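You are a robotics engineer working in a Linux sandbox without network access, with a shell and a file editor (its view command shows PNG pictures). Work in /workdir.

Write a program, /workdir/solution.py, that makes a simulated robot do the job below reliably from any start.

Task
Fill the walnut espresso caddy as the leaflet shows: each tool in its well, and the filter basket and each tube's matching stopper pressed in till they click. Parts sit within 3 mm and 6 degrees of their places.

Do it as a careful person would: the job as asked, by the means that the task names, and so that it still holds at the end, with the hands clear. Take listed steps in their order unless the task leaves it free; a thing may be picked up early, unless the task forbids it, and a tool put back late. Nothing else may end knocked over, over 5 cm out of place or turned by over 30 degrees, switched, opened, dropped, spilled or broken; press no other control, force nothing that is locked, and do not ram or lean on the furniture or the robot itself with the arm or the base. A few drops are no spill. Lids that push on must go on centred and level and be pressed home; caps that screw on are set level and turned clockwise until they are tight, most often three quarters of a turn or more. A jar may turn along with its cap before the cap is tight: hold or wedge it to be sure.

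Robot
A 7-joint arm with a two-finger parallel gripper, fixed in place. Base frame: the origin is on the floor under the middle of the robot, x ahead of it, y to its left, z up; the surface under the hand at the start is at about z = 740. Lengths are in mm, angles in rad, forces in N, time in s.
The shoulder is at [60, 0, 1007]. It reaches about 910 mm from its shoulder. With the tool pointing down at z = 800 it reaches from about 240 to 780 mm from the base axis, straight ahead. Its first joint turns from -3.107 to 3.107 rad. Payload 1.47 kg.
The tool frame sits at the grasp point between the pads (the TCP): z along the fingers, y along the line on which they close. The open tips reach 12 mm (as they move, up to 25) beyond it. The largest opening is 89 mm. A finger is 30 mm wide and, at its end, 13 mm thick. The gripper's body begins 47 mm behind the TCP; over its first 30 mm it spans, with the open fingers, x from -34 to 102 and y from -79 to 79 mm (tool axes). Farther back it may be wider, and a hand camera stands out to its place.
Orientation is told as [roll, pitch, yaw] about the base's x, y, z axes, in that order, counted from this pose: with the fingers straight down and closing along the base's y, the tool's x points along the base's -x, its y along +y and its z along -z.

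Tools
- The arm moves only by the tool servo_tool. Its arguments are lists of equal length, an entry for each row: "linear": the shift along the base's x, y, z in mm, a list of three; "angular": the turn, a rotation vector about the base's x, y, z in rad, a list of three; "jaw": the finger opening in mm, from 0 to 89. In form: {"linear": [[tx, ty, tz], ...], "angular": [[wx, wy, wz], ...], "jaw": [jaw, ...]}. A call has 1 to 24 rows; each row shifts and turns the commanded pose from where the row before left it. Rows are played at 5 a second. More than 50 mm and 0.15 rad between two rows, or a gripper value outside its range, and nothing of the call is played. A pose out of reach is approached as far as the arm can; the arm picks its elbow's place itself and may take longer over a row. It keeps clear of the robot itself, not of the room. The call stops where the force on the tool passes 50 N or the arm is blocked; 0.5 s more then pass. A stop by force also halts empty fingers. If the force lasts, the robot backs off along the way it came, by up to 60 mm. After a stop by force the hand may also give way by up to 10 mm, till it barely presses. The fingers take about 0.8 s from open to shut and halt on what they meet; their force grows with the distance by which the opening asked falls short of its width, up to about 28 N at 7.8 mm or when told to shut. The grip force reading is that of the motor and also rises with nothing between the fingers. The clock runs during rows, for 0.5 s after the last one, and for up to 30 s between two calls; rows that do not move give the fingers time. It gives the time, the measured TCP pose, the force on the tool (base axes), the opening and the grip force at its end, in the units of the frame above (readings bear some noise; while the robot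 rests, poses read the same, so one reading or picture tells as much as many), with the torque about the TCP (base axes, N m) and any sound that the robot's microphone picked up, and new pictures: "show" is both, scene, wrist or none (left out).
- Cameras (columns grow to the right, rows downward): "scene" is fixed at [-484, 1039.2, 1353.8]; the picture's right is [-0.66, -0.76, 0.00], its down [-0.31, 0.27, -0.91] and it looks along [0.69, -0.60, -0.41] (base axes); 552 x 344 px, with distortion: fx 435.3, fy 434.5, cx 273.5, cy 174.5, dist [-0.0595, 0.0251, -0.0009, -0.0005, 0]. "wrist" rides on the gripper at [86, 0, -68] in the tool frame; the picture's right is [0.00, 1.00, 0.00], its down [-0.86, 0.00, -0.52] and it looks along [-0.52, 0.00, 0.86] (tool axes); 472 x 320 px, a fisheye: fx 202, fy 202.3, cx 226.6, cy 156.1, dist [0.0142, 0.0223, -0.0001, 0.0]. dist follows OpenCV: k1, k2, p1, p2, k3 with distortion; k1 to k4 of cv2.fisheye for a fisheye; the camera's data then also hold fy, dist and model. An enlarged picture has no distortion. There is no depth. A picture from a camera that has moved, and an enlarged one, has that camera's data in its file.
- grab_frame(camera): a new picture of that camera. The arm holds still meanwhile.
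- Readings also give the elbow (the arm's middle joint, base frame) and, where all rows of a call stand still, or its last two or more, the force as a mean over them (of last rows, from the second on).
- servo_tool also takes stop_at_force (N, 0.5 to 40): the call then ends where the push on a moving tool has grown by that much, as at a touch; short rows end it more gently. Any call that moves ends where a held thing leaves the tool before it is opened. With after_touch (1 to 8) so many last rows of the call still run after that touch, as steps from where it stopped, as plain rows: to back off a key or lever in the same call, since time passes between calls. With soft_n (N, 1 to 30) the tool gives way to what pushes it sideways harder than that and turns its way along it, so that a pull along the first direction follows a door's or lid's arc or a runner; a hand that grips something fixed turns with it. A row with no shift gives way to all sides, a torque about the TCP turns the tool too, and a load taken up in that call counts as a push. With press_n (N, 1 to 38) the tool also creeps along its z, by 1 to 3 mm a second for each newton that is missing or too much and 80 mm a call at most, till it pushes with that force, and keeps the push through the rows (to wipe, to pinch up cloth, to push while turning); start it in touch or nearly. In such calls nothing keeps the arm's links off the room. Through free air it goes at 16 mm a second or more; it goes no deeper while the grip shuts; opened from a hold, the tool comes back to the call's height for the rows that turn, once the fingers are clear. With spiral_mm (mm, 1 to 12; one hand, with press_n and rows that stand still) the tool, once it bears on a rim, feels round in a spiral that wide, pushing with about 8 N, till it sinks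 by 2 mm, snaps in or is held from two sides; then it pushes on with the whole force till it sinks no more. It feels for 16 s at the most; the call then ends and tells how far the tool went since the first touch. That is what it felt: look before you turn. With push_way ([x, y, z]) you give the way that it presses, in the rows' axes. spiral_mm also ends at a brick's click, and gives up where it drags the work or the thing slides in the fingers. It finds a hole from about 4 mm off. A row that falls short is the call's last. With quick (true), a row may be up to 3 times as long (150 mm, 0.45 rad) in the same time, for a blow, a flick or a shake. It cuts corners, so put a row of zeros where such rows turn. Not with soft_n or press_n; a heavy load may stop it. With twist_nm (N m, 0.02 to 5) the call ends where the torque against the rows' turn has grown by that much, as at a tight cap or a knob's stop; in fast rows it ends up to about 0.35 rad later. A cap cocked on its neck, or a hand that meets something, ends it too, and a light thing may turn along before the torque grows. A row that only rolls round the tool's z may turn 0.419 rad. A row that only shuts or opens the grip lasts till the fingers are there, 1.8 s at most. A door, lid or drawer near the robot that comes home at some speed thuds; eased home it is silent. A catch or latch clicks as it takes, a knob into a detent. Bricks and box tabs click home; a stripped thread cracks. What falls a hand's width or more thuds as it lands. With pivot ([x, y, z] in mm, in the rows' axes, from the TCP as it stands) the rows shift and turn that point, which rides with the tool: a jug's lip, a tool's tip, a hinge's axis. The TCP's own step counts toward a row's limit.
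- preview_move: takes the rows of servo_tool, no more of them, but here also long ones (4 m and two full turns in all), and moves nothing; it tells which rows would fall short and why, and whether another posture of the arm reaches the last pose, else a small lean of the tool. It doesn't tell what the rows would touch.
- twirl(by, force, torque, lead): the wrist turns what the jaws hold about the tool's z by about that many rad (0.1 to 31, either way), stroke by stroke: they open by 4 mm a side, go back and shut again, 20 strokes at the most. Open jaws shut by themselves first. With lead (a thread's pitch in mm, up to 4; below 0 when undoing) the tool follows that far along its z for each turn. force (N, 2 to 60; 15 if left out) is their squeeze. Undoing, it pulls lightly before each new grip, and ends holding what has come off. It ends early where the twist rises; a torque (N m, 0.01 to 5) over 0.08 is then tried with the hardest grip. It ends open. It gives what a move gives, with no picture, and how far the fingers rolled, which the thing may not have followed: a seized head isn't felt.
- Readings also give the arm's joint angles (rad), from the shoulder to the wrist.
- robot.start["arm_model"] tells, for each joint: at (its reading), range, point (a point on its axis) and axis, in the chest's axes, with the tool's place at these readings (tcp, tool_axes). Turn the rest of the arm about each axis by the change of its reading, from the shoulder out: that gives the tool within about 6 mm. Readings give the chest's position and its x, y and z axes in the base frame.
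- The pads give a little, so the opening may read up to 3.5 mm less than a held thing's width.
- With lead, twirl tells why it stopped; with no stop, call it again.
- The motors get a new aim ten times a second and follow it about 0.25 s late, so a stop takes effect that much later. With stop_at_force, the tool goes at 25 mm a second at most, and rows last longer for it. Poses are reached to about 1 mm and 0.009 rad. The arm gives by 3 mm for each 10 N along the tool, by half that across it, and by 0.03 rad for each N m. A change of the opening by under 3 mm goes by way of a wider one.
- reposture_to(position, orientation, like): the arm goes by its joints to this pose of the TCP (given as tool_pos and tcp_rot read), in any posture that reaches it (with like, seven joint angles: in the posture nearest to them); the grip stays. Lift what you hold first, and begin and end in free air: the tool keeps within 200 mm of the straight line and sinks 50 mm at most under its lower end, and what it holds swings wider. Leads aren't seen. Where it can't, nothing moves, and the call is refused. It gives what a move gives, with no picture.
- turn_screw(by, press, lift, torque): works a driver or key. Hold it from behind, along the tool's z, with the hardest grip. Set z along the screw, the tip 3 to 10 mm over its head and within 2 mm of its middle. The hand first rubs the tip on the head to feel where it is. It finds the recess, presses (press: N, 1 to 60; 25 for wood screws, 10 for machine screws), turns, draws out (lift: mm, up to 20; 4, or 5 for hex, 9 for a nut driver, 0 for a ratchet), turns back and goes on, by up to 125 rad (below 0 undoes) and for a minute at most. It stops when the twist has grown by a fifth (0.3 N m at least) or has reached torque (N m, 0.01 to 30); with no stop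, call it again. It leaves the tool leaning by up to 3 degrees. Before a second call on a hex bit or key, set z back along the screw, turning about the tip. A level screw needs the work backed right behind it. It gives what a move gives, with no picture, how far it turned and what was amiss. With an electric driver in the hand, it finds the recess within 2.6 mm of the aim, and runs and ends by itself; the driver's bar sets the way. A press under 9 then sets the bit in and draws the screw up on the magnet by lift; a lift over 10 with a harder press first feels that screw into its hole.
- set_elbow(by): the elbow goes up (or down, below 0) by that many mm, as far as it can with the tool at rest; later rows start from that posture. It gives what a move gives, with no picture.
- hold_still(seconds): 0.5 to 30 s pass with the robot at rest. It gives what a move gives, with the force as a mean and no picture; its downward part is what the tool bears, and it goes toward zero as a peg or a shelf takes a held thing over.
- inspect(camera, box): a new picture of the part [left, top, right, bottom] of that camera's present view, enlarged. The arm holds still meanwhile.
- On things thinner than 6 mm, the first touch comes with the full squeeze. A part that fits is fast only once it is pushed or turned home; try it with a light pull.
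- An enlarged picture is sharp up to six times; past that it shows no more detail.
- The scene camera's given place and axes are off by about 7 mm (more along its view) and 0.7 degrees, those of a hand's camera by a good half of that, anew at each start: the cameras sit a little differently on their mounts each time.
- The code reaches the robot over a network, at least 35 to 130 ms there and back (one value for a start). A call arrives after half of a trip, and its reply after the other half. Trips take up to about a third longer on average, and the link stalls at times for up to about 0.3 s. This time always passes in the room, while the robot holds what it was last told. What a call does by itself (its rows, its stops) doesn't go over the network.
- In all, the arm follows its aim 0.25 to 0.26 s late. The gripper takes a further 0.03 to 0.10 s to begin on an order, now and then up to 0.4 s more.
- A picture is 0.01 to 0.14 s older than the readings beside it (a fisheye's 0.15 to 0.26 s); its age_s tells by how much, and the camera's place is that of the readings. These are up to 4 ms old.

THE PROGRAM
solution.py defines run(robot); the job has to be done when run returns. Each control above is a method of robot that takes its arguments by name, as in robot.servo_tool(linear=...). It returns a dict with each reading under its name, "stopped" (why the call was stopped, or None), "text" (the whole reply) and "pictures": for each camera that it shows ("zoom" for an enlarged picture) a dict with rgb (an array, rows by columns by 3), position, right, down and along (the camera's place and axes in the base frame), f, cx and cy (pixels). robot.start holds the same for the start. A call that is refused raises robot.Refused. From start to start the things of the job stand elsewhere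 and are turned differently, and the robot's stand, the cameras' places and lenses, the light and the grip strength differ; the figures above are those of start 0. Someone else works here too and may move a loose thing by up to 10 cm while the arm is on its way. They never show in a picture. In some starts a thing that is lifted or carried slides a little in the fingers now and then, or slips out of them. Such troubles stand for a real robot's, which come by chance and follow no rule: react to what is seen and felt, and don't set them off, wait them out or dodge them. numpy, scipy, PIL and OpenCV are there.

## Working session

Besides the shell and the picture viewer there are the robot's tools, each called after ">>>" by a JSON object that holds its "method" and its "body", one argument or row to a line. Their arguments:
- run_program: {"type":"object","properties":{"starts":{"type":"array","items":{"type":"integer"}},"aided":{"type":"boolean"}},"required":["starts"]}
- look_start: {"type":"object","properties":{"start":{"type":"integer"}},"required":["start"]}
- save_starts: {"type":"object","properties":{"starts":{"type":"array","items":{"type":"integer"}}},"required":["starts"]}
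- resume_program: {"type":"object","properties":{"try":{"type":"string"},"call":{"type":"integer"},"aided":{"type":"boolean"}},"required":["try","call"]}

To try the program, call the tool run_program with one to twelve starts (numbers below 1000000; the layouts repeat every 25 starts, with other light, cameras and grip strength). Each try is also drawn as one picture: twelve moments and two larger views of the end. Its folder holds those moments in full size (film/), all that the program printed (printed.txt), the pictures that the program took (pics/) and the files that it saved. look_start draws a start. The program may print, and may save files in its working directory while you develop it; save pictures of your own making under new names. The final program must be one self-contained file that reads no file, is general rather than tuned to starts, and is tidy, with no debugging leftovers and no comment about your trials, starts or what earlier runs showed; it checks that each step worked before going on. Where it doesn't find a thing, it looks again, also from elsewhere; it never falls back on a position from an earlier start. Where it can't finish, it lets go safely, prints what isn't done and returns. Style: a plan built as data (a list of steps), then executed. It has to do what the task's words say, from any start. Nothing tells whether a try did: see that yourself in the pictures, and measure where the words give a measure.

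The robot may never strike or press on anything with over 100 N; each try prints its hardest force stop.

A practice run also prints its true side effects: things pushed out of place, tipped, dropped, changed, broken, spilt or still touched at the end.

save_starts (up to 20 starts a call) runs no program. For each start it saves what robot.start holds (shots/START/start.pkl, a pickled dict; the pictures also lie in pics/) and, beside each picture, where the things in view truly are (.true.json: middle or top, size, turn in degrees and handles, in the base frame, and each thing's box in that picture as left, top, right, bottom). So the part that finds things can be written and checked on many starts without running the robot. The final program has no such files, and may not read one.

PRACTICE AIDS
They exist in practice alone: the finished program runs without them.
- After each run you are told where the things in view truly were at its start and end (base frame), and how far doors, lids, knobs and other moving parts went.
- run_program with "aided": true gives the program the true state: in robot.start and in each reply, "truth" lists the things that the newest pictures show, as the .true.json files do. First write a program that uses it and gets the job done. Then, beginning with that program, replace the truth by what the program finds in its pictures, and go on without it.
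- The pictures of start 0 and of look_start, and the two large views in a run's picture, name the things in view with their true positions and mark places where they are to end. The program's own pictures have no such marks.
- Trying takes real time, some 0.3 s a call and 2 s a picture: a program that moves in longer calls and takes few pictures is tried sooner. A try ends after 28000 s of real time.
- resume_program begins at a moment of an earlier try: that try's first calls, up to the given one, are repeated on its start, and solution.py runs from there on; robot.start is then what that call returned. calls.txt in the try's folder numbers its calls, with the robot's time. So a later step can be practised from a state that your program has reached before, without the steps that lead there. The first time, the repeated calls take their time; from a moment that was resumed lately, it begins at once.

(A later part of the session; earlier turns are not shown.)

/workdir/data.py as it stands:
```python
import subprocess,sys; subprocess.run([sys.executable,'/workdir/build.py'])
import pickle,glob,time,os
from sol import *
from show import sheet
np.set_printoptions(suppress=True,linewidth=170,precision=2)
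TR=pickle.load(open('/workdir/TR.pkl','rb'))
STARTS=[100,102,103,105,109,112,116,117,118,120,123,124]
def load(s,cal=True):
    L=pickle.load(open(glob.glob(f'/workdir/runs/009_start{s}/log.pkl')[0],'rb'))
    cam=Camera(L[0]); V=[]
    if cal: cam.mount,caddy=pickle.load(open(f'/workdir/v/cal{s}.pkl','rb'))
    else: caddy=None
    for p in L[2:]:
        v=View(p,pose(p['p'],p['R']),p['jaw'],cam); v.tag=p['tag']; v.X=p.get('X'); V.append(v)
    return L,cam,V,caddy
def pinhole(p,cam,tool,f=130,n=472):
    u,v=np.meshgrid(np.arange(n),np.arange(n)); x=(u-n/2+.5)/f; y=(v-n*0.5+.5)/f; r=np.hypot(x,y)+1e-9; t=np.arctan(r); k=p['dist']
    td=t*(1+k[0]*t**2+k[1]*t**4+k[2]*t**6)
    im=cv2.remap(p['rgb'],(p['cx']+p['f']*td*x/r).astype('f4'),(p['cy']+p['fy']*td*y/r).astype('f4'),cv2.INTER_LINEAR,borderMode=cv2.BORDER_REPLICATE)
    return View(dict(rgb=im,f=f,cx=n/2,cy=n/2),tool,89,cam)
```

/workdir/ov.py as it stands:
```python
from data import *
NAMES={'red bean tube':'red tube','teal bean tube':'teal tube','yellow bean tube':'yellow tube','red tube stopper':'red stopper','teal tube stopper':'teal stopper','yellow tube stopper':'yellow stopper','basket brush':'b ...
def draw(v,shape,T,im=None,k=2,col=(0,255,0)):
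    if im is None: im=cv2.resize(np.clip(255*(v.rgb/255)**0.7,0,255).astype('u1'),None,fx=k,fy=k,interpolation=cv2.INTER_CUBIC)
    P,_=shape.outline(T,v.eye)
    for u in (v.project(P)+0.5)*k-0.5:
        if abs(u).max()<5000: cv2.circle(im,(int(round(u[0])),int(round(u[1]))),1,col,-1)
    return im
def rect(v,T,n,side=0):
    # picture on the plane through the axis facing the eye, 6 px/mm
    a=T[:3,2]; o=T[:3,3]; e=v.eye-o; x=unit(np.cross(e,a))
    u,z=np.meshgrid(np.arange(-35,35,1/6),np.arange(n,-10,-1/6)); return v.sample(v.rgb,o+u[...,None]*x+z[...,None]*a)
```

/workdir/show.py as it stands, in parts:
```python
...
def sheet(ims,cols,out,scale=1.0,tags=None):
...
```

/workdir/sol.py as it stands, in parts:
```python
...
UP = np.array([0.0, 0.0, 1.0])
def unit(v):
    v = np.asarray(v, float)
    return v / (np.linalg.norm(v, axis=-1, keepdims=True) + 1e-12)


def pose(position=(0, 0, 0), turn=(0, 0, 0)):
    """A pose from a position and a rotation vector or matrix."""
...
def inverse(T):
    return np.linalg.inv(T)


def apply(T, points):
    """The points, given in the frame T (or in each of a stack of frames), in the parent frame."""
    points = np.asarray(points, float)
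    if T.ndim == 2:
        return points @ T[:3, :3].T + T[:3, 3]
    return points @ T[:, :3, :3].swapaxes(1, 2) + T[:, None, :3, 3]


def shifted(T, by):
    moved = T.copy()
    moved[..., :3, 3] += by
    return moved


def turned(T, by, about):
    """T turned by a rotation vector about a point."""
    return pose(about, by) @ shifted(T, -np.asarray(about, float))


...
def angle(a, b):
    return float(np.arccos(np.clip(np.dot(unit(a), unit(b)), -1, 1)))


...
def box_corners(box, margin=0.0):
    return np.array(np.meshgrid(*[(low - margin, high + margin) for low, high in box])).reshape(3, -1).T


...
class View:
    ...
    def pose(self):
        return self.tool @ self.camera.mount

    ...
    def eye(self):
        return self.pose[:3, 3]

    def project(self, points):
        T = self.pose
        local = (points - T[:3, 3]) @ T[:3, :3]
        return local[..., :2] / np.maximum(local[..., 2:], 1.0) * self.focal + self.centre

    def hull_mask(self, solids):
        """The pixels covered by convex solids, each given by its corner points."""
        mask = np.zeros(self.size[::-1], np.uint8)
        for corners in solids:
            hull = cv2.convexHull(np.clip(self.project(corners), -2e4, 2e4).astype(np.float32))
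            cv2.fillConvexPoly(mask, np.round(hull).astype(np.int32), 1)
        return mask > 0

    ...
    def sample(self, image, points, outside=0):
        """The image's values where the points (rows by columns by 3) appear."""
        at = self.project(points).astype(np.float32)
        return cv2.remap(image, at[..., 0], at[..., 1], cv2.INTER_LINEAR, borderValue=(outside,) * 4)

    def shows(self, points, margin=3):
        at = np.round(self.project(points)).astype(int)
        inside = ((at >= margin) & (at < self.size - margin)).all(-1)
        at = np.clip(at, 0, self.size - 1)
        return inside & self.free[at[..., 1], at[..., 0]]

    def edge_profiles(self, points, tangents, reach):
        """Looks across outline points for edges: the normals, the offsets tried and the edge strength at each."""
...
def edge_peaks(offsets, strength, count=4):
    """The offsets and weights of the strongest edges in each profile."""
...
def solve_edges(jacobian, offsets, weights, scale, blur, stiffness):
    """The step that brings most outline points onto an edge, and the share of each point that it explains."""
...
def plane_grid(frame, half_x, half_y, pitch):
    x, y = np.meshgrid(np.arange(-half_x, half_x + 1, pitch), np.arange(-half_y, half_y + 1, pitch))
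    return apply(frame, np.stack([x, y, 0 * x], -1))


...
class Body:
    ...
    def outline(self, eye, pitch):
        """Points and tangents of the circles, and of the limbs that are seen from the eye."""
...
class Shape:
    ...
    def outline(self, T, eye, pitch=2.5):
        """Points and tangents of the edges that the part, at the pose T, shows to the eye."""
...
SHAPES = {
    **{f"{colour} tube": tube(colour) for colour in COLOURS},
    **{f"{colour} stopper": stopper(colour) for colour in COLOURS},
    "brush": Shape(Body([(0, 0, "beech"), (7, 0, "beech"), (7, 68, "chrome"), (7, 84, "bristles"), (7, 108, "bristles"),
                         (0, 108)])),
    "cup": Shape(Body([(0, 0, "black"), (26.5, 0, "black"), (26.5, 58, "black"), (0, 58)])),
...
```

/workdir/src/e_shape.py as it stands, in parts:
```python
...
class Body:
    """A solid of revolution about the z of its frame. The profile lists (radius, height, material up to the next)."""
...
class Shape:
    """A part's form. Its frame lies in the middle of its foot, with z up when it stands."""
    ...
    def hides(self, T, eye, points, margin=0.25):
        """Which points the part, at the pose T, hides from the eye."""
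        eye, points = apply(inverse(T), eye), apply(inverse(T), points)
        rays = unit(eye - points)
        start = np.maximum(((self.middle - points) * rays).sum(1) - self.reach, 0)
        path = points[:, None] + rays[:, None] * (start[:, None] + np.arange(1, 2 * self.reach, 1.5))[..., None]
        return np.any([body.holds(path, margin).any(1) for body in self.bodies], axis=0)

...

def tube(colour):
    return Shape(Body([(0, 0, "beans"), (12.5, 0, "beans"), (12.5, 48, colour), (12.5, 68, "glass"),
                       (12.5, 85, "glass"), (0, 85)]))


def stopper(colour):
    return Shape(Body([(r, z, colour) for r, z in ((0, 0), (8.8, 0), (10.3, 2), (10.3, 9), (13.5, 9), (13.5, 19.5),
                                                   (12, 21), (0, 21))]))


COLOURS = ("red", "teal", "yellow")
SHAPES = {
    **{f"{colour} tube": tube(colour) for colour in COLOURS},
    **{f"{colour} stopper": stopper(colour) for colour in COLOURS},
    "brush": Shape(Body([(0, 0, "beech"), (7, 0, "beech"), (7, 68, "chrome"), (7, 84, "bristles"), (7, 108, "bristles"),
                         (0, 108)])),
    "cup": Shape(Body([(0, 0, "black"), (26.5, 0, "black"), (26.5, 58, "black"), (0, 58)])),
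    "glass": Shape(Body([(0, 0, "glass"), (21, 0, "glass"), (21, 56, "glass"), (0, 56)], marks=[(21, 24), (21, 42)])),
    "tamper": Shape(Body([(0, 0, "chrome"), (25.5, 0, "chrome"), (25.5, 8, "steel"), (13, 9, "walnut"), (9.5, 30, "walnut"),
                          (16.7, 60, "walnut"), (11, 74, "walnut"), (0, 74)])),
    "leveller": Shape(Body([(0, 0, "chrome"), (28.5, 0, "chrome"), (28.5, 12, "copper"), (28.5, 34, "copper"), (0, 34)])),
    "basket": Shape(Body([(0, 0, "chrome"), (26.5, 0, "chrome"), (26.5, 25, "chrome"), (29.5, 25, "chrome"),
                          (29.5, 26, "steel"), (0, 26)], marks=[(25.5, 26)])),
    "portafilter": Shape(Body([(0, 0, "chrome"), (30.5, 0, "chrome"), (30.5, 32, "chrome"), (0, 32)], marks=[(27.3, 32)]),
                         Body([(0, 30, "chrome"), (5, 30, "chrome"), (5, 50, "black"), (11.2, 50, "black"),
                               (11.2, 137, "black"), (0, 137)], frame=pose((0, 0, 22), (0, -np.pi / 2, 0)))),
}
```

View /workdir/v/a.png

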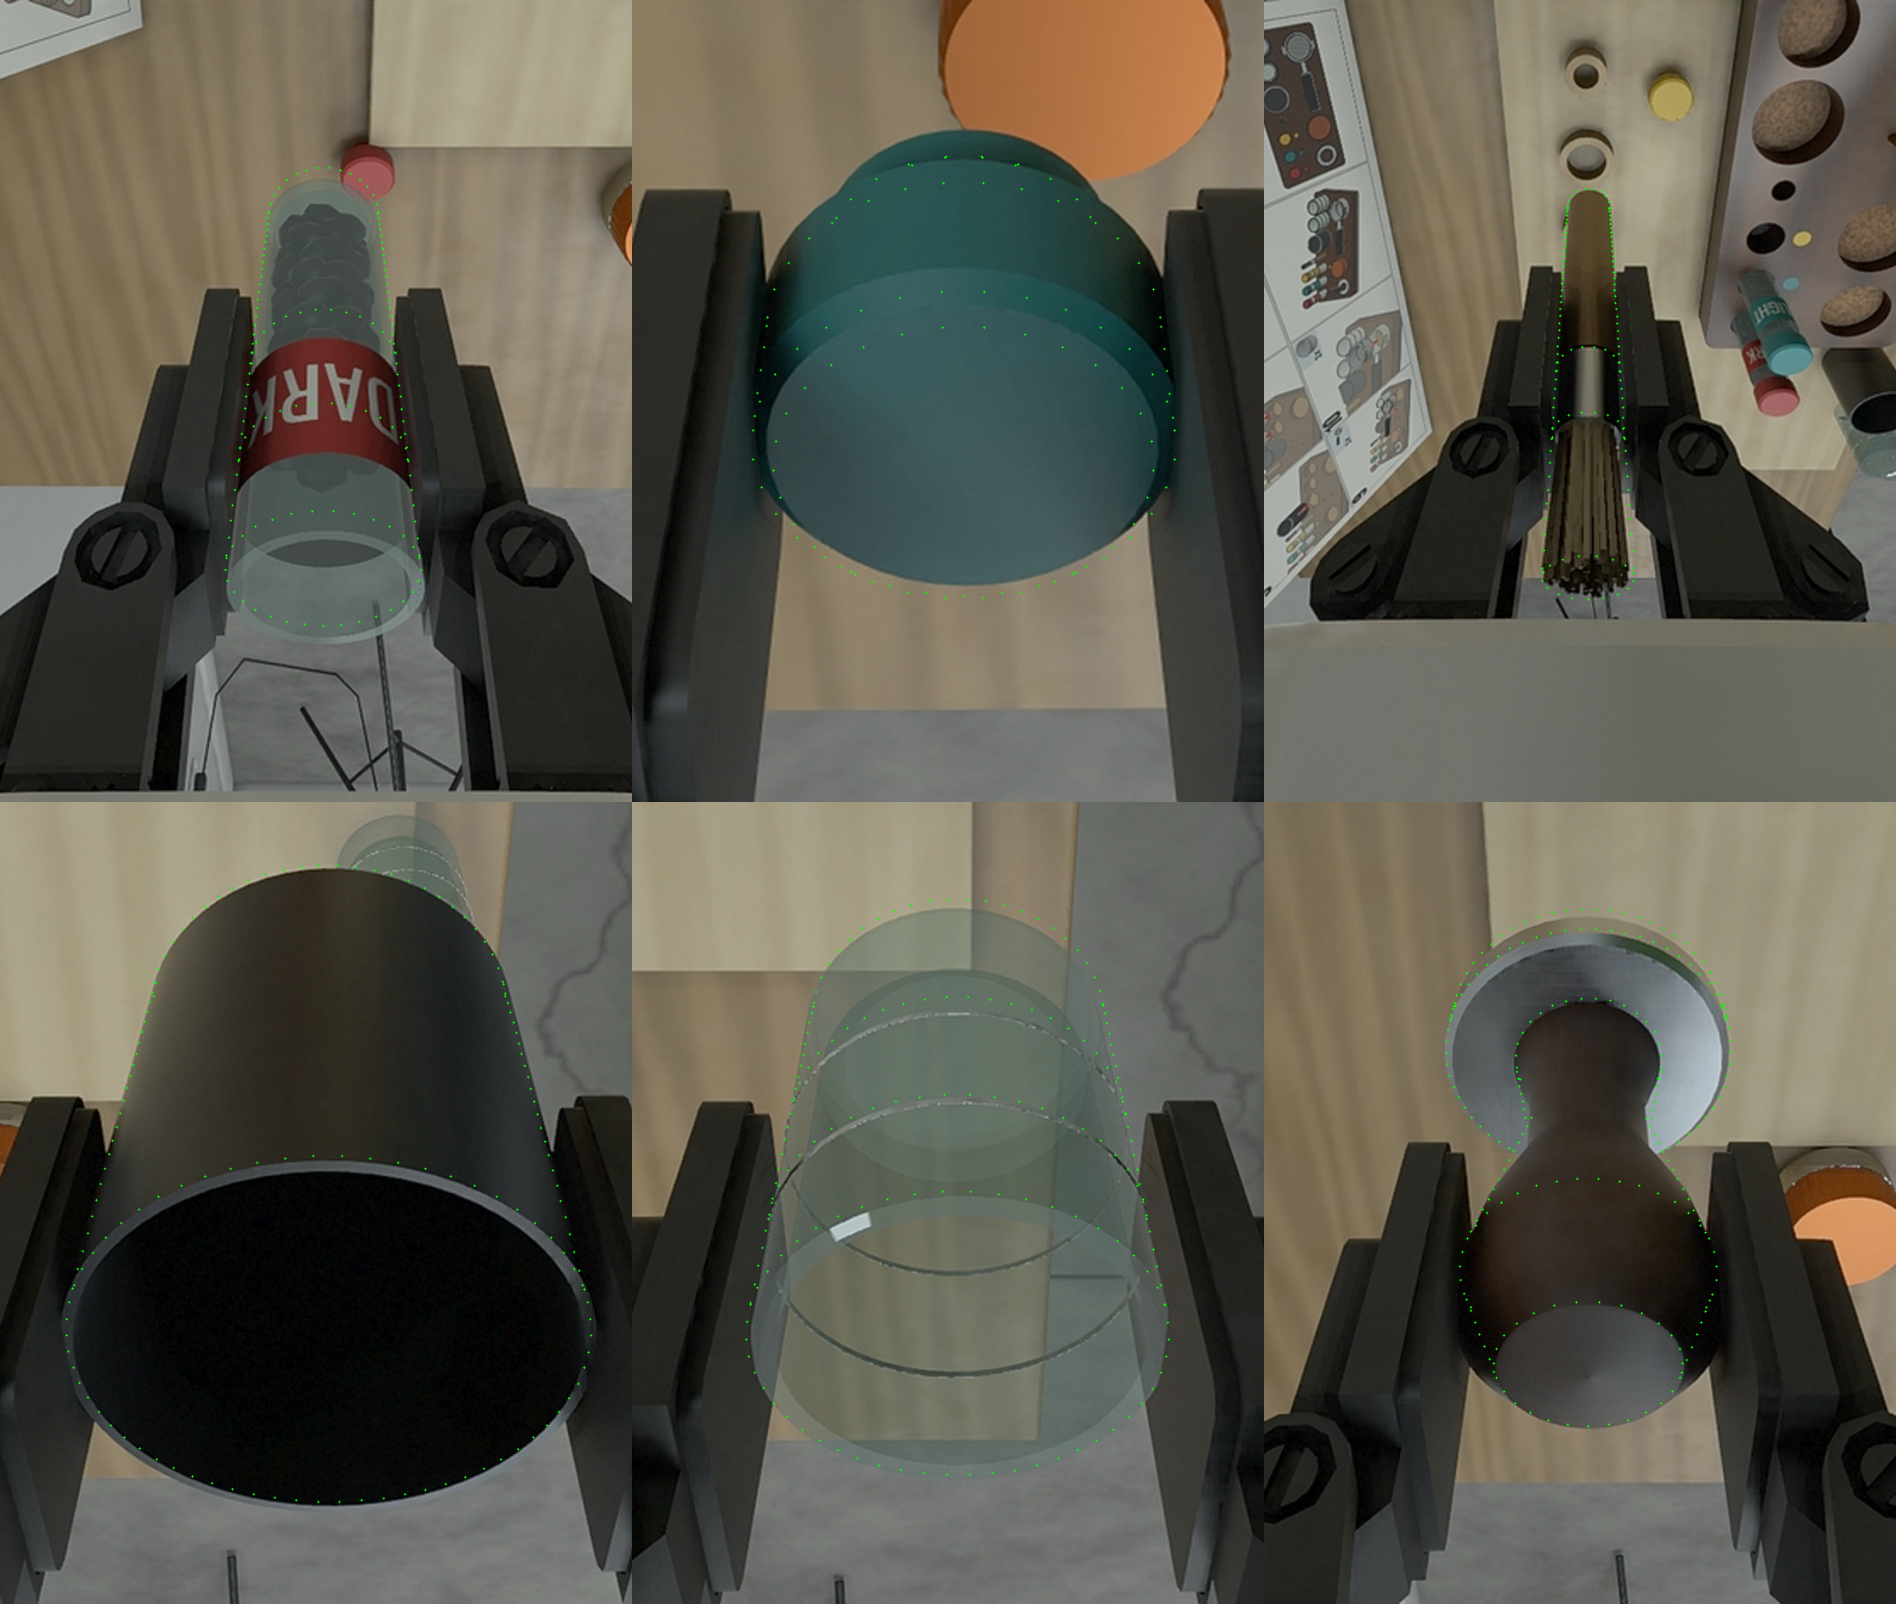

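```bash
cd /workdir && cat > src/g_fit.py <<'EOF'
def fit_edges(views, shape, T, reaches, slack=(5, 5, 5, 0.2, 0.2, 0.2), axes=np.eye(3), hidden=None):
    """Fits a part's edges. Slack tells how freely it shifts along and turns about the axes. Gives pose and support."""
    support = 0.0
    for reach in reaches:
        middle, rows = apply(T, shape.middle), []
        for view in views:
            points, tangents = shape.outline(T, view.eye)
            keep = view.shows(points, 8)
            if hidden:
                keep &= ~hidden(view.eye, points)
            if keep.sum() < 10:
                continue
            normals, offsets, strength, pixel = view.edge_profiles(points[keep], tangents[keep], reach)
            jacobian = np.c_[normals @ axes, np.cross(points[keep] - middle, normals) @ axes]
            rows.append((jacobian, *edge_peaks(offsets, strength), np.full(len(normals), pixel)))
        if not rows:
            return T, 0.0
        step, explained = solve_edges(*map(np.concatenate, zip(*rows)), reach / 5, 10 / np.square(slack))
        T = shifted(turned(T, axes @ step[3:], middle), axes @ step[:3])
        support = float(explained.mean())
    return T, support


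EOF
cat > t3.py <<'EOF'
from ov import *
OUT={}
old=pickle.load(open('v/close.pkl','rb')) if os.path.exists('v/close.pkl') else {}
for s in STARTS:
    L,cam,V,C=load(s); off=C[:3,3]-np.r_[TR[s%25]['C'][:2],782]
    for i,v in enumerate(V):
        if v.X is None or (i and V[i-1].X is not None and np.allclose(V[i-1].X,v.X)): continue
        vs=[w for w in V if w.X is not None and np.allclose(w.X,v.X)]
        t=min([t for t in TR[s%25]['things'] if t['name']==v.tag],key=lambda t:np.linalg.norm(t['centre']-v.X)); n=NAMES[v.tag]; sh=SHAPES[n]; X=v.X+off
        c=[]
        if (s,i) in old: c=[(old[s,i][1],0)]
        elif n=='portafilter':
            R=Rotation.from_euler('yz',[-np.radians(t['tilt']),np.radians(t['yaw'])]).as_matrix(); c=[fit_edges(vs,sh,pose(X-R@sh.middle,R),[4,2])]
        else:
            for az in np.arange(0,6.28,0.35) if t['tilt']>2 else [0]:
                R=Rotation.from_euler('yz',[np.radians(t['tilt']),az]).as_matrix(); c.append(fit_edges(vs,sh,pose(X-R@sh.middle,R),[5,3],slack=[1,1,1,.2,.2,.2]))
        T,sup=fit_edges(vs,sh,max(c,key=lambda c:c[1])[0],[3,2,1.5,1.2])
        OUT[s,i]=(n,T,[V.index(w) for w in vs]); print(s,i,n,t['tilt'],(apply(T,sh.middle)-X).round(1),round(np.degrees(angle(T[:3,2],UP))-t['tilt'],1),round(sup,2),end=' | ')
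pickle.dump(OUT,open('v/close.pkl','wb'))
EOF
time python3 t3.py > v/t3.txt; cat > t4.py <<'EOF'
from ov import *
O=pickle.load(open('v/close.pkl','rb')); acc={}
for s in STARTS:
    L,cam,V,C=load(s)
    for (s2,i),(n,T,idx) in O.items():
        if s2!=s: continue
        sh=SHAPES[n]; n=n.split()[-1]
        for k in idx:
          v=V[k]; g=np.log(cv2.GaussianBlur(v.rgb,(0,0),0.7)+12); gx=cv2.Sobel(g,cv2.CV_32F,1,0); gy=cv2.Sobel(g,cv2.CV_32F,0,1)
          for bi,body in enumerate(sh.bodies):
            B=T@body.frame; e=apply(inverse(B),v.eye); a0=np.arctan2(e[1],e[0]); R,H=body.corners.max(0); lo=body.corners[0,1]
            r,z=np.meshgrid(np.arange(0,R+4,0.2),np.arange(H+4,lo-4,-0.2)); A=acc.setdefault(n+str(bi),[0,0,R,H,lo]); tot=0; cnt=0
            for a in a0+np.linspace(-1.9,1.9,21):
                P=apply(B,np.stack([r*np.cos(a),r*np.sin(a),z],-1)); t=B[:3,:3]@[-np.sin(a),np.cos(a),0]
                d=unit(v.project(P+t*0.1)-v.project(P)); X=v.sample(gx,P); Y=v.sample(gy,P)
                across=np.linalg.norm(X*d[...,1:]-Y*d[...,:1],axis=-1); along=np.linalg.norm(X*d[...,:1]+Y*d[...,1:],axis=-1)
                tot=tot+np.tanh(np.maximum(across-2*along,0)/0.6)
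            A[0]=A[0]+tot/21; A[1]+=1
ims=[]
for n,(a,c,R,H,lo) in acc.items():
    a=a/c; im=cv2.applyColorMap(np.clip(a/a.max()*255,0,255).astype('u1'),cv2.COLORMAP_INFERNO)[:,:,::-1]; im=cv2.resize(im,None,fx=2,fy=2)
    mx=cv2.dilate(a,np.ones((9,9))); pk=sorted([(round(a[y,x]/a.max(),2),round(x*.2,1),round(H+4-y*.2,1)) for y,x in zip(*np.where((a==mx)&(a>0.3*a.max())))],reverse=True)[:12]
    print(n,c,[(float(r),float(z),round(float(w),2)) for w,r,z in pk]); ims.append(im)
H=max(i.shape[0] for i in ims); cv2.imwrite('v/a.png',np.hstack([np.pad(i,((H-i.shape[0],0),(0,4),(0,0))) for i in ims])[:,:,::-1])
EOF
time python3 t4.py
```

```text
tube0 30 [(12.6, 73.6, 1.0), (12.8, 52.0, 0.97), (10.8, 85.0, 0.8), (12.4, 84.8, 0.74), (12.4, 0.2, 0.71), (10.2, 83.0, 0.66), (13.0, 70.4, 0.57), (13.0, 57.4, 0.53), (11.0, 81.2, 0.51), (6.0, 73.8, 0.5), (11.4, -3.4, 0.48), (10.8, 68.4, 0.47)]
tamper0 12 [(25.4, 8.0, 1.0), (24.0, 8.2, 0.96), (10.8, 72.8, 0.87), (24.8, 0.0, 0.81), (12.8, 8.8, 0.79), (25.4, 1.4, 0.73), (13.2, 11.4, 0.62), (12.0, 4.8, 0.62), (11.4, 3.8, 0.61), (25.4, 10.4, 0.56), (16.8, 60.8, 0.53), (16.8, 59.8, 0.52)]
leveller0 10 [(27.8, 32.4, 1.0), (28.4, 1.6, 0.91), (28.2, 13.4, 0.87), (27.0, 9.6, 0.75), (29.0, 29.8, 0.66), (28.2, 21.8, 0.64), (29.0, 27.4, 0.63), (28.2, 20.0, 0.63), (28.2, 18.8, 0.63), (30.6, 18.0, 0.61), (29.0, 25.8, 0.61), (20.4, -2.4, 0.31)]
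portafilter0 24 [(27.2, 31.4, 1.0), (30.4, 31.8, 0.84), (27.0, 22.2, 0.71), (26.6, 20.2, 0.71), (31.2, 11.0, 0.53), (30.4, 7.2, 0.49), (28.0, 0.0, 0.49), (29.4, 3.2, 0.44), (29.0, -3.6, 0.43), (19.6, 4.6, 0.33)]
portafilter1 24 [(11.4, 135.4, 1.0), (10.2, 137.2, 0.98), (5.6, 52.8, 0.87), (7.6, 52.0, 0.81), (10.0, 26.8, 0.67), (11.8, 55.2, 0.65), (14.4, 28.8, 0.57), (6.4, 28.0, 0.57), (3.2, 28.8, 0.56), (2.2, 28.0, 0.55), (10.2, 30.2, 0.54), (2.2, 138.6, 0.54)]
cup0 14 [(25.2, 58.4, 1.0), (26.4, 58.0, 0.87), (26.6, 1.0, 0.54), (26.2, -0.6, 0.53), (26.8, 47.2, 0.35), (26.8, 42.8, 0.32)]
glass0 28 [(21.4, 41.8, 1.0), (21.4, 25.8, 0.86), (21.0, 55.8, 0.8), (20.8, -0.2, 0.69), (18.6, 55.8, 0.49), (19.8, -2.6, 0.42), (15.0, 8.4, 0.42), (18.8, 36.4, 0.32), (18.2, 26.2, 0.32), (16.0, 26.2, 0.32), (18.8, 53.2, 0.31), (18.2, 25.0, 0.31)]
stopper0 22 [(13.6, 19.6, 1.0), (12.0, 21.0, 0.99), (13.6, 9.2, 0.88), (11.0, 1.2, 0.36), (8.6, 0.0, 0.33), (10.2, 9.8, 0.31), (11.6, -0.6, 0.3)]
basket0 12 [(25.8, 26.0, 1.0), (29.6, 26.0, 0.99), (26.4, 2.0, 0.73), (24.6, 21.2, 0.58), (25.0, -3.4, 0.54), (0.6, 1.2, 0.53), (23.6, 18.0, 0.51), (25.0, 8.0, 0.48), (23.2, 16.4, 0.48), (27.6, 17.4, 0.46), (28.0, 10.0, 0.44), (28.4, 12.8, 0.42)]
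brush0 4 [(7.8, 18.2, 1.0), (7.8, 20.4, 0.96), (6.0, 81.4, 0.93), (6.4, 66.0, 0.91), (2.4, 73.6, 0.62), (3.2, 75.6, 0.56), (0.2, 92.8, 0.55), (4.6, 101.6, 0.53), (0.8, 94.0, 0.52), (5.8, 107.0, 0.5), (7.6, 2.2, 0.49), (1.6, 96.0, 0.48)]
real	1m23.298s
user	1m20.320s
sys	0m1.978s

real	2m9.787s
user	2m9.304s
sys	0m0.660s
```

View /workdir/v/a.png

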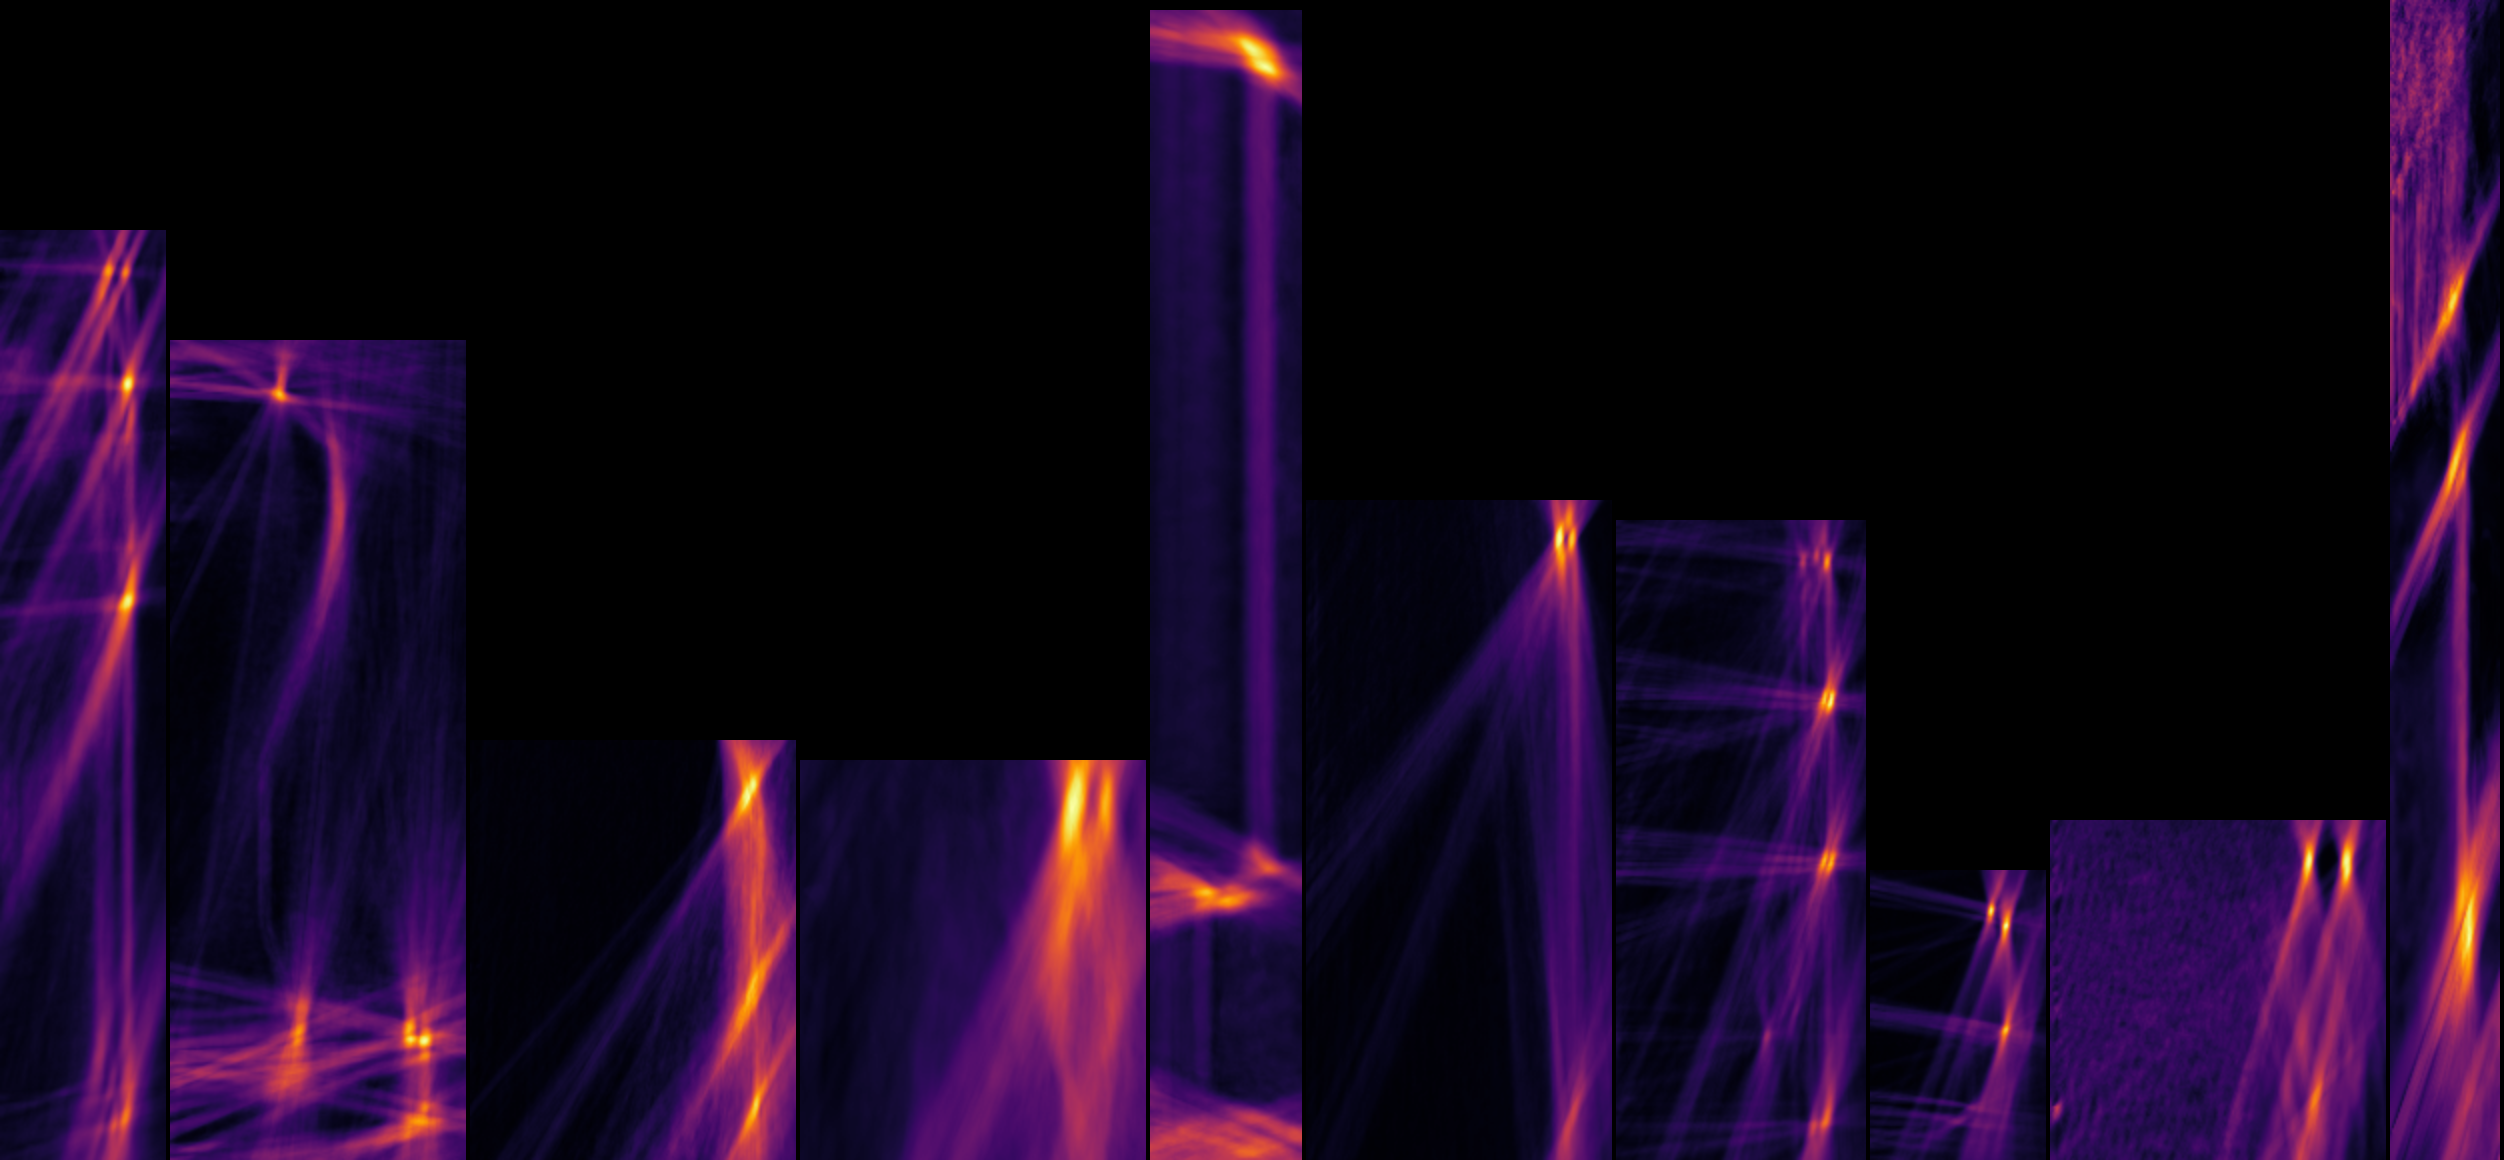

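```bash
cd /workdir && python3 - <<'EOF'
import re
s=open('src/e_shape.py').read()
i=s.index('def tube(colour)')
s=s[:i]+'''def tube(colour):
    return Shape(Body([(0, 0, "beans"), (12, 0, "beans"), (12.5, 1.2, "beans"), (12.5, 52, colour), (12.5, 74, "glass"),
                       (12.5, 85, "glass"), (0, 85)], marks=[(10.8, 85)]))


def stopper(colour):
    return Shape(Body([(r, z, colour) for r, z in ((0, 0), (8.8, 0), (10.6, 1.5), (10.6, 9), (13.5, 9), (13.5, 19.6),
                                                   (12, 21), (0, 21))]))


COLOURS = ("red", "teal", "yellow")
SHAPES = {
    **{f"{colour} tube": tube(colour) for colour in COLOURS},
    **{f"{colour} stopper": stopper(colour) for colour in COLOURS},
    "brush": Shape(Body([(0, 0, "beech"), (6.5, 0, "beech"), (7, 2, "beech"), (7, 56, "beech"), (6.3, 68, "chrome"),
                         (6.2, 84, "bristles"), (7, 108, "bristles"), (0, 108)])),
    "cup": Shape(Body([(0, 0, "black"), (26, 0, "black"), (26.5, 1.2, "black"), (26.5, 58, "black"), (0, 58)],
                      marks=[(25.2, 58)])),
    "glass": Shape(Body([(0, 0, "glass"), (20.5, 0, "glass"), (21, 1.2, "glass"), (21, 56, "glass"), (0, 56)],
                        marks=[(21.1, 26), (21.1, 42)])),
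    "tamper": Shape(Body([(0, 0, "chrome"), (24.8, 0, "chrome"), (25.5, 1.5, "chrome"), (25.5, 8, "steel"),
                          (12.8, 9, "walnut"), (9.7, 20, "walnut"), (9.7, 35, "walnut"), (15.8, 53, "walnut"),
                          (16.8, 61, "walnut"), (16.2, 68, "walnut"), (10.8, 73.5, "walnut"), (0, 73.5)], marks=[(24, 8.5)])),
    "leveller": Shape(Body([(0, 0, "chrome"), (27.5, 0, "chrome"), (28.4, 2.5, "chrome"), (28.4, 14.5, "copper"),
                            (28.4, 33, "copper"), (27.8, 34, "copper"), (0, 34)])),
    "basket": Shape(Body([(0, 0, "chrome"), (25, 0, "chrome"), (26.5, 2, "chrome"), (26.5, 25, "chrome"),
                          (29.5, 25, "chrome"), (29.5, 26, "steel"), (0, 26)], marks=[(25.8, 26)])),
    "portafilter": Shape(Body([(0, 0, "chrome"), (29, 0, "chrome"), (30.5, 2, "chrome"), (30.5, 32, "chrome"), (0, 32)],
                              marks=[(27.2, 32)]),
                         Body([(0, 30, "chrome"), (5, 30, "chrome"), (5, 52, "black"), (7.6, 52, "black"),
                               (11.3, 55, "black"), (11.3, 135.5, "black"), (10, 137, "black"), (0, 137)],
                              frame=pose((0, 0, 22), (0, -np.pi / 2, 0)))),
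}


'''
open('src/e_shape.py','w').write(s)
EOF
python3 t3.py | tr '|' '\n' | sort -k3,4 | awk '{printf "%s|", $0} END{print ""}' | sed 's/  */ /g; s/\[ /[/g; s/\. / /g; s/\.\]/]/g' | fold -w 4000
```

```text
 | 105 26 basket 0 [0.2 0.2 0.9] 0.2 0.54 | 112 26 basket 0 [-0.3 0.3 -0.5] 0.9 0.51 | 120 28 basket 0 [0.3 0.5 -0.4] 0.9 0.53 | 123 26 basket 0 [0.5 0.7 0.4] 0.3 0.58 | 116 26 basket 24 [0.1 -0.1 0.4] 0.2 0.62 | 102 24 basket 25 [0.4 0.1 1 ] 0.1 0.6 | 103 16 brush 0 [-0.1 0.4 0.9] 0.5 0.49 | 118 18 brush 0 [-0.2 0.4 0.5] 0.4 0.48 | 109 18 cup 0 [-0.2 -0.2 0.1] 0.2 0.73 | 124 16 cup 15 [0.6 0.6 0.6] 0.1 0.77 | 102 14 cup 17 [0.2 -0.4 1.1] -0.2 0.73 | 120 18 cup 18 [0.4 0.6 0.3] -0.1 0.74 | 103 18 cup 20 [-0 0.9 -0 ] 0.1 0.79 | 105 16 cup 22 [-0.3 0.2 1.2] 0.1 0.62 | 123 16 cup 26 [1 0.1 0.6] -0.0 0.76 | 102 16 glass 0 [-0.2 0.3 0.9] 0.1 0.67 | 109 20 glass 0 [-0.7 0.2 0.6] 0.0 0.68 | 116 18 glass 0 [0.3 -0.9 0.4] 0.1 0.75 | 120 20 glass 0 [0.8 -0.1 -0 ] 0.1 0.67 | 123 20 glass 0 [0.2 -0 0.5] 0.1 0.62 | 117 14 glass 16 [-0.1 0.7 -0.6] 0.3 0.62 | 103 20 glass 18 [0.6 0.6 -0.3] 0.4 0.74 | 116 16 glass 20 [0.2 -0 0.3] -0.4 0.78 | 118 20 glass 22 [-0.2 0.1 -0.5] 0.4 0.72 | 123 18 glass 22 [-0.1 -0.1 -0.5] 0.2 0.69 | 118 22 glass 79 [-0.3 0 0.6] 0.0 0.62 | 103 22 glass 90 [0.5 0.2 -0.2] 0.8 0.6 | 109 22 glass 90 [0.2 0.2 0.2] -0.8 0.67 | 112 16 glass 90 [0 -0 0.3] -0.3 0.58 | 100 22 leveller 0 [0.5 -0.4 -0.9] 2.9 0.54 | 124 18 leveller 14 [-0.1 0.1 -0.4] 0.6 0.55 | 120 24 leveller 15 [0.3 0.4 -1.3] 1.8 0.55 | 112 18 leveller 17 [0 -0.1 -0.3] 1.3 0.58 | 105 18 leveller 21 [0.7 -0.1 0.2] 2.5 0.52 | 123 24 portafilter 0 [0.2 0.5 -1.9] 1.3 0.47 | 124 20 portafilter 1 [-0.4 -0.3 0 ] 0.2 0.55 | 120 26 portafilter 12 [0.2 0.4 -1 ] -0.1 0.56 | 100 24 portafilter 6 [1.3 -0.1 -0 ]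 -1.2 0.54 | 102 20 portafilter 6 [0.4 0.2 -0.8] -1.0 0.47 | 103 24 portafilter 6 [0.2 -0.2 -1.7] -1.0 0.56 | 105 20 portafilter 6 [0.6 -0.4 0.4] -0.2 0.49 | 109 24 portafilter 6 [-0.6 -0.3 -0.6] -1.1 0.56 | 112 20 portafilter 6 [0.7 -0.2 -1.4] -0.4 0.57 | 116 22 portafilter 6 [0.2 -0.5 -1.4] -1.1 0.54 | 117 18 portafilter 6 [0 -0.2 -0.8] -0.7 0.56 | 118 24 portafilter 6 [-0.2 0.7 -1.5] -1.0 0.56 | 103 26 red stopper 90 [0 0.6 -0.2] -0.7 0.54 | 117 20 red stopper 0 [-0 0.4 0.6] 0.4 0.74 | 124 24 red stopper 66 [-0 -0 -0.2] 0.0 0.75 | 100 16 red tube 0 [-0.1 0.5 1 ] 0.1 0.74 | 109 14 red tube 54 [-0.5 -0.5 1 ] 0.0 0.61 | 118 14 red tube 0 [-0.7 -0.3 0.3] 0.4 0.59 | 123 22 tamper 0 [-0 0.6 -0.3] 0.2 0.51 | 100 20 tamper 16 [0.3 -0.2 0.3] -0.5 0.63 | 102 18 tamper 99 [-0 -0.4 0.8] -0.8 0.4 | 116 20 tamper 99 [0.7 -0.5 -0.5] -0.5 0.49 | 117 16 tamper 99 [-0.1 0.9 -0.1] -0.1 0.44 | 120 22 tamper 99 [0.3 -0.2 -0.2] -0.1 0.44 | 105 24 teal stopper 9 [-0.1 0.4 0.8] -0.6 0.75 | 112 24 teal stopper 0 [0.6 -0 0.3] 0.3 0.77 | 116 24 teal stopper 0 [-0.1 0 1.2] 0.1 0.75 | 117 22 teal stopper 0 [-0.4 0.3 -0 ] 0.2 0.71 | 100 18 teal tube 90 [0.5 -0.2 1.2] -0.4 0.67 | 109 16 teal tube 0 [-0.2 -0.5 0.9] 0.1 0.67 | 112 14 teal tube 0 [-0.2 0.6 0.7] 0.1 0.66 | 116 14 teal tube 71 [0.3 0.2 0.8] -0.6 0.61 | 118 16 teal tube 0 [-0.8 0.5 0.5] 0.4 0.63 | 120 16 teal tube 0 [0.6 0.3 0.8] 0.1 0.72 | 124 14 teal tube 0 [0.2 -0.2 0.5] 0.1 0.68 | 102 22 yellow stopper 0 [0.1 -0.2 1.5] 0.1 0.76 | 105 22 yellow stopper 71 [0.1 -0 0.8] -0.1 0.73 | 112 22 yellow stopper 9 [0.3 -0.6 -0 ] 0.2 0.68 | 124 22 yellow stopper 90 [0.3 0 0.4] -0.6 0.66 | 103 14 yellow tube 90 [0.6 0.4 0.5] -0.6 0.71 | 105 14 yellow tube 0 [0.2 -0.1 1.2] 0.1 0.7 | 120 14 yellow tube 90 [0.2 0.6 1.3] -0.4 0.7 | 123 14 yellow tube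 0 [-0.2 -0.1 0.7] 0.2 0.68 |100 14 yellow tube 0 [0.6 -0.1 0.9] 0.4 0.65 |
```

```bash
cd /workdir && sed -i 's/frame=pose((0, 0, 22), (0, -np.pi \/ 2, 0))/frame=pose((0, 0, 23), (0, -np.pi \/ 2, 0))/' src/e_shape.py && cat > t5.py <<'EOF'
from ov import *
O=pickle.load(open('v/close.pkl','rb')); S={}; ALL={}
for s in STARTS:
    L,cam,V,C=load(s); off=C[:3,3]-np.r_[TR[s%25]['C'][:2],782]
    P=[(n,T) for (s2,i),(n,T,_) in O.items() if s2==s]
    for t in TR[s%25]['things']:
        if t['name'] in NAMES and t['tilt']<3:
            sh=SHAPES[NAMES[t['name']]]; X=t['centre']+off
            if not any(np.linalg.norm(apply(T,SHAPES[n].middle)-X)<8 for n,T in P): P.append((NAMES[t['name']],pose(X-sh.middle)))
    ALL[s]=P
    G=plane_grid(shifted(C,UP*-30),460,300,6); q=apply(inverse(C),G); W=[]; pix={}
    for v in V:
        occ=v.hull_mask([apply(T,SHAPES[n].hull) for n,T in P]+[apply(C,box_corners([(-162,162),(-76,76),(-30,0)]))])
        occ=cv2.dilate(occ.astype('u1'),np.ones((7,7))).astype('f4'); ok=v.shows(G)&(v.sample(occ,G)<0.1)
        board=(abs(q[...,0])<375)&(abs(q[...,1]-62)<155); table=(q[...,1]>-125)&(q[...,1]<262)&((abs(q[...,0])>385)|(q[...,1]>228))
        c=v.sample(v.smooth,G)
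        pix.setdefault('board',[]).append(c[ok&board]); pix.setdefault('table',[]).append(c[ok&table])
        if v.tag=='survey': W.append(np.median(c[ok&board],0))
        for n,T in P:
            sh=SHAPES[n]; p=apply(T,sh.points); nn=unit(sh.normals@T[:3,:3].T); k=((nn*unit(v.eye-p)).sum(1)>0.45)&v.shows(p)
            if k.sum()<5: continue
            k[k]=~sh.hides(T,v.eye,p[k],0.6)
            for n2,T2 in P:
                if T2 is not T and k.any() and np.linalg.norm(T2[:3,3]-T[:3,3])<150: k[k]=~SHAPES[n2].hides(T2,v.eye,p[k],-1)
            c=v.sample(v.smooth,p[None])[0]
            for m in set(sh.materials): pix.setdefault(m+(' '+n.split()[-1] if m in('glass','steel','black','chrome')+COLOURS else ''),[]).append(c[k&(sh.materials==m)])
    w=np.median(W,0); print(s,w,np.round([x[1] for x in W]))
    for m,c in pix.items():
        c=np.vstack(c); c=c[np.random.default_rng(0).permutation(len(c))[:1500]]; S.setdefault(m,[]).append((s,w,c))
pickle.dump(S,open('v/col.pkl','wb')); pickle.dump(ALL,open('v/all.pkl','wb'))
EOF
time python3 t5.py; cat > t6.py <<'EOF'
from ov import *
S=pickle.load(open('v/col.pkl','rb'))
def feat(c,w):
    l=np.log(c/w*150+10); return np.c_[l[:,0]-l[:,1],l[:,2]-l[:,1],l.mean(1)-np.log(160)]
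ims=[];tags=[]
F={m:np.vstack([feat(c,w) for s,w,c in v]) for m,v in S.items()}
def hist(f,a,b,ra,rb):
    h=np.histogram2d(f[:,b],f[:,a],bins=150,range=[rb,ra])[0][::-1]; return (np.clip(h/h.max()*3,0,1)**0.4*255).astype('u1')
wood=np.vstack([F['board'],F['table']])
for m in sorted(F):
    f=F[m]; print(m,len(f),np.percentile(f,[10,50,90],axis=0).T.round(2).tolist())
    r=[]
    for a,b,ra,rb in [(0,1,(-1.3,1.3),(-1.3,1.3)),(0,2,(-1.3,1.3),(-3,1))]:
        h=hist(f,a,b,ra,rb); r.append(np.dstack([h,h,hist(wood,a,b,ra,rb)]))
    ims.append(np.pad(np.hstack(r),((1,1),(1,1),(0,0)),constant_values=90)); tags.append(m)
sheet(ims,5,'v/a.png',1.3,tags)
EOF
python3 t6.py
```

```text
100 [176.85 151.09 115.25] [130. 150. 152. 154. 145. 162. 165. 146. 144. 152.]
102 [150.33 131.76  98.64] [119. 124. 131. 137. 139. 127. 132. 151. 144. 129.]
103 [166.88 144.15 106.57] [137. 144. 144. 130. 155. 147. 149. 132. 144. 138.]
105 [144.87 122.76  87.31] [118. 121. 132. 118. 124. 139. 127. 122. 137. 121.]
109 [166.51 144.76 105.1 ] [131. 148. 146. 148. 145. 149. 144. 130. 138. 140.]
112 [139.61 120.42  88.7 ] [112. 115. 130. 115. 119. 123. 122. 112. 124. 139.]
116 [140.9  117.44  80.18] [ 97. 117. 117. 108. 119. 118. 140. 128. 127. 114.]
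117 [162.1  137.56 101.66] [126. 147. 144. 139. 155. 145. 132. 136. 131. 125.]
118 [157.75 134.94  97.54] [118. 130. 146. 135. 135. 142. 146. 137. 126. 135.]
120 [137.29 125.27  96.99] [125. 137. 125. 125. 139. 146. 121. 121. 124. 143.]
123 [140.78 120.29  86.61] [121. 135. 119. 113. 128. 124. 126. 113. 109. 120.]
124 [174.03 139.17  97.26] [125. 138. 159. 138. 133. 157. 140. 130. 145. 153.]
beans 10991 [[-0.18, -0.14, -0.08], [0.07, 0.15, 0.2], [-1.0, -0.64, -0.36]]
beech 3469 [[0.09, 0.17, 0.21], [-0.35, -0.26, -0.11], [-0.91, -0.48, -0.24]]
black cup 4903 [[-0.11, -0.02, 0.04], [-0.08, 0.05, 0.21], [-2.35, -1.49, -1.15]]
black portafilter 3896 [[-0.13, -0.08, 0.0], [0.02, 0.18, 0.25], [-1.45, -1.17, -0.67]]
board 18000 [[-0.01, 0.0, 0.02], [-0.03, 0.0, 0.03], [-0.28, -0.0, 0.17]]
bristles 1634 [[0.01, 0.04, 0.08], [-0.19, -0.09, -0.02], [-0.99, -0.55, -0.26]]
chrome basket 1737 [[-0.08, -0.02, -0.0], [-0.0, 0.05, 0.14], [-0.61, -0.26, -0.05]]
chrome brush 674 [[-0.02, -0.0, 0.05], [-0.04, 0.02, 0.05], [-0.31, -0.18, -0.05]]
chrome leveller 712 [[-0.02, 0.01, 0.05], [-0.05, 0.01, 0.05], [-0.73, -0.49, -0.24]]
chrome portafilter 6515 [[-0.11, 0.0, 0.09], [-0.16, 0.01, 0.2], [-1.13, -0.53, -0.06]]
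chrome tamper 903 [[-0.14, -0.01, 0.05], [-0.08, 0.02, 0.26], [-0.69, -0.35, 0.03]]
copper 5108 [[0.39, 0.53, 0.67], [-0.91, -0.49, -0.26], [-1.31, -0.79, -0.11]]
glass glass 11643 [[-0.23, -0.16, -0.1], [0.04, 0.13, 0.2], [-0.52, -0.31, -0.07]]
glass tube 8895 [[-0.2, -0.12, 0.0], [0.03, 0.14, 0.21], [-1.11, -0.58, -0.19]]
red stopper 3801 [[0.46, 0.74, 0.89], [-0.1, 0.16, 0.23], [-1.31, -0.58, -0.32]]
red tube 1361 [[0.22, 0.6, 0.99], [-0.05, 0.08, 0.2], [-1.33, -0.87, -0.09]]
steel basket 5725 [[-0.18, -0.15, -0.12], [0.18, 0.26, 0.31], [-0.88, -0.37, 0.12]]
steel tamper 1523 [[-0.16, -0.14, -0.1], [0.22, 0.28, 0.32], [-0.53, -0.03, 0.57]]
table 18000 [[0.05, 0.09, 0.12], [-0.17, -0.12, 0.01], [-0.59, -0.36, -0.19]]
teal stopper 4296 [[-0.9, -0.68, -0.34], [0.03, 0.24, 0.27], [-1.18, -0.45, -0.25]]
teal tube 1368 [[-1.07, -0.7, -0.34], [0.1, 0.22, 0.25], [-1.03, -0.59, -0.18]]
walnut 2777 [[0.04, 0.17, 0.23], [-0.15, -0.01, 0.16], [-1.43, -1.07, -0.54]]
yellow stopper 4472 [[0.07, 0.1, 0.19], [-1.12, -0.76, -0.45], [-1.07, -0.25, -0.01]]
yellow tube 1245 [[0.04, 0.09, 0.17], [-1.2, -0.75, -0.27], [-0.89, -0.45, -0.04]]
real	0m13.917s
user	0m13.052s
sys	0m1.043s
```

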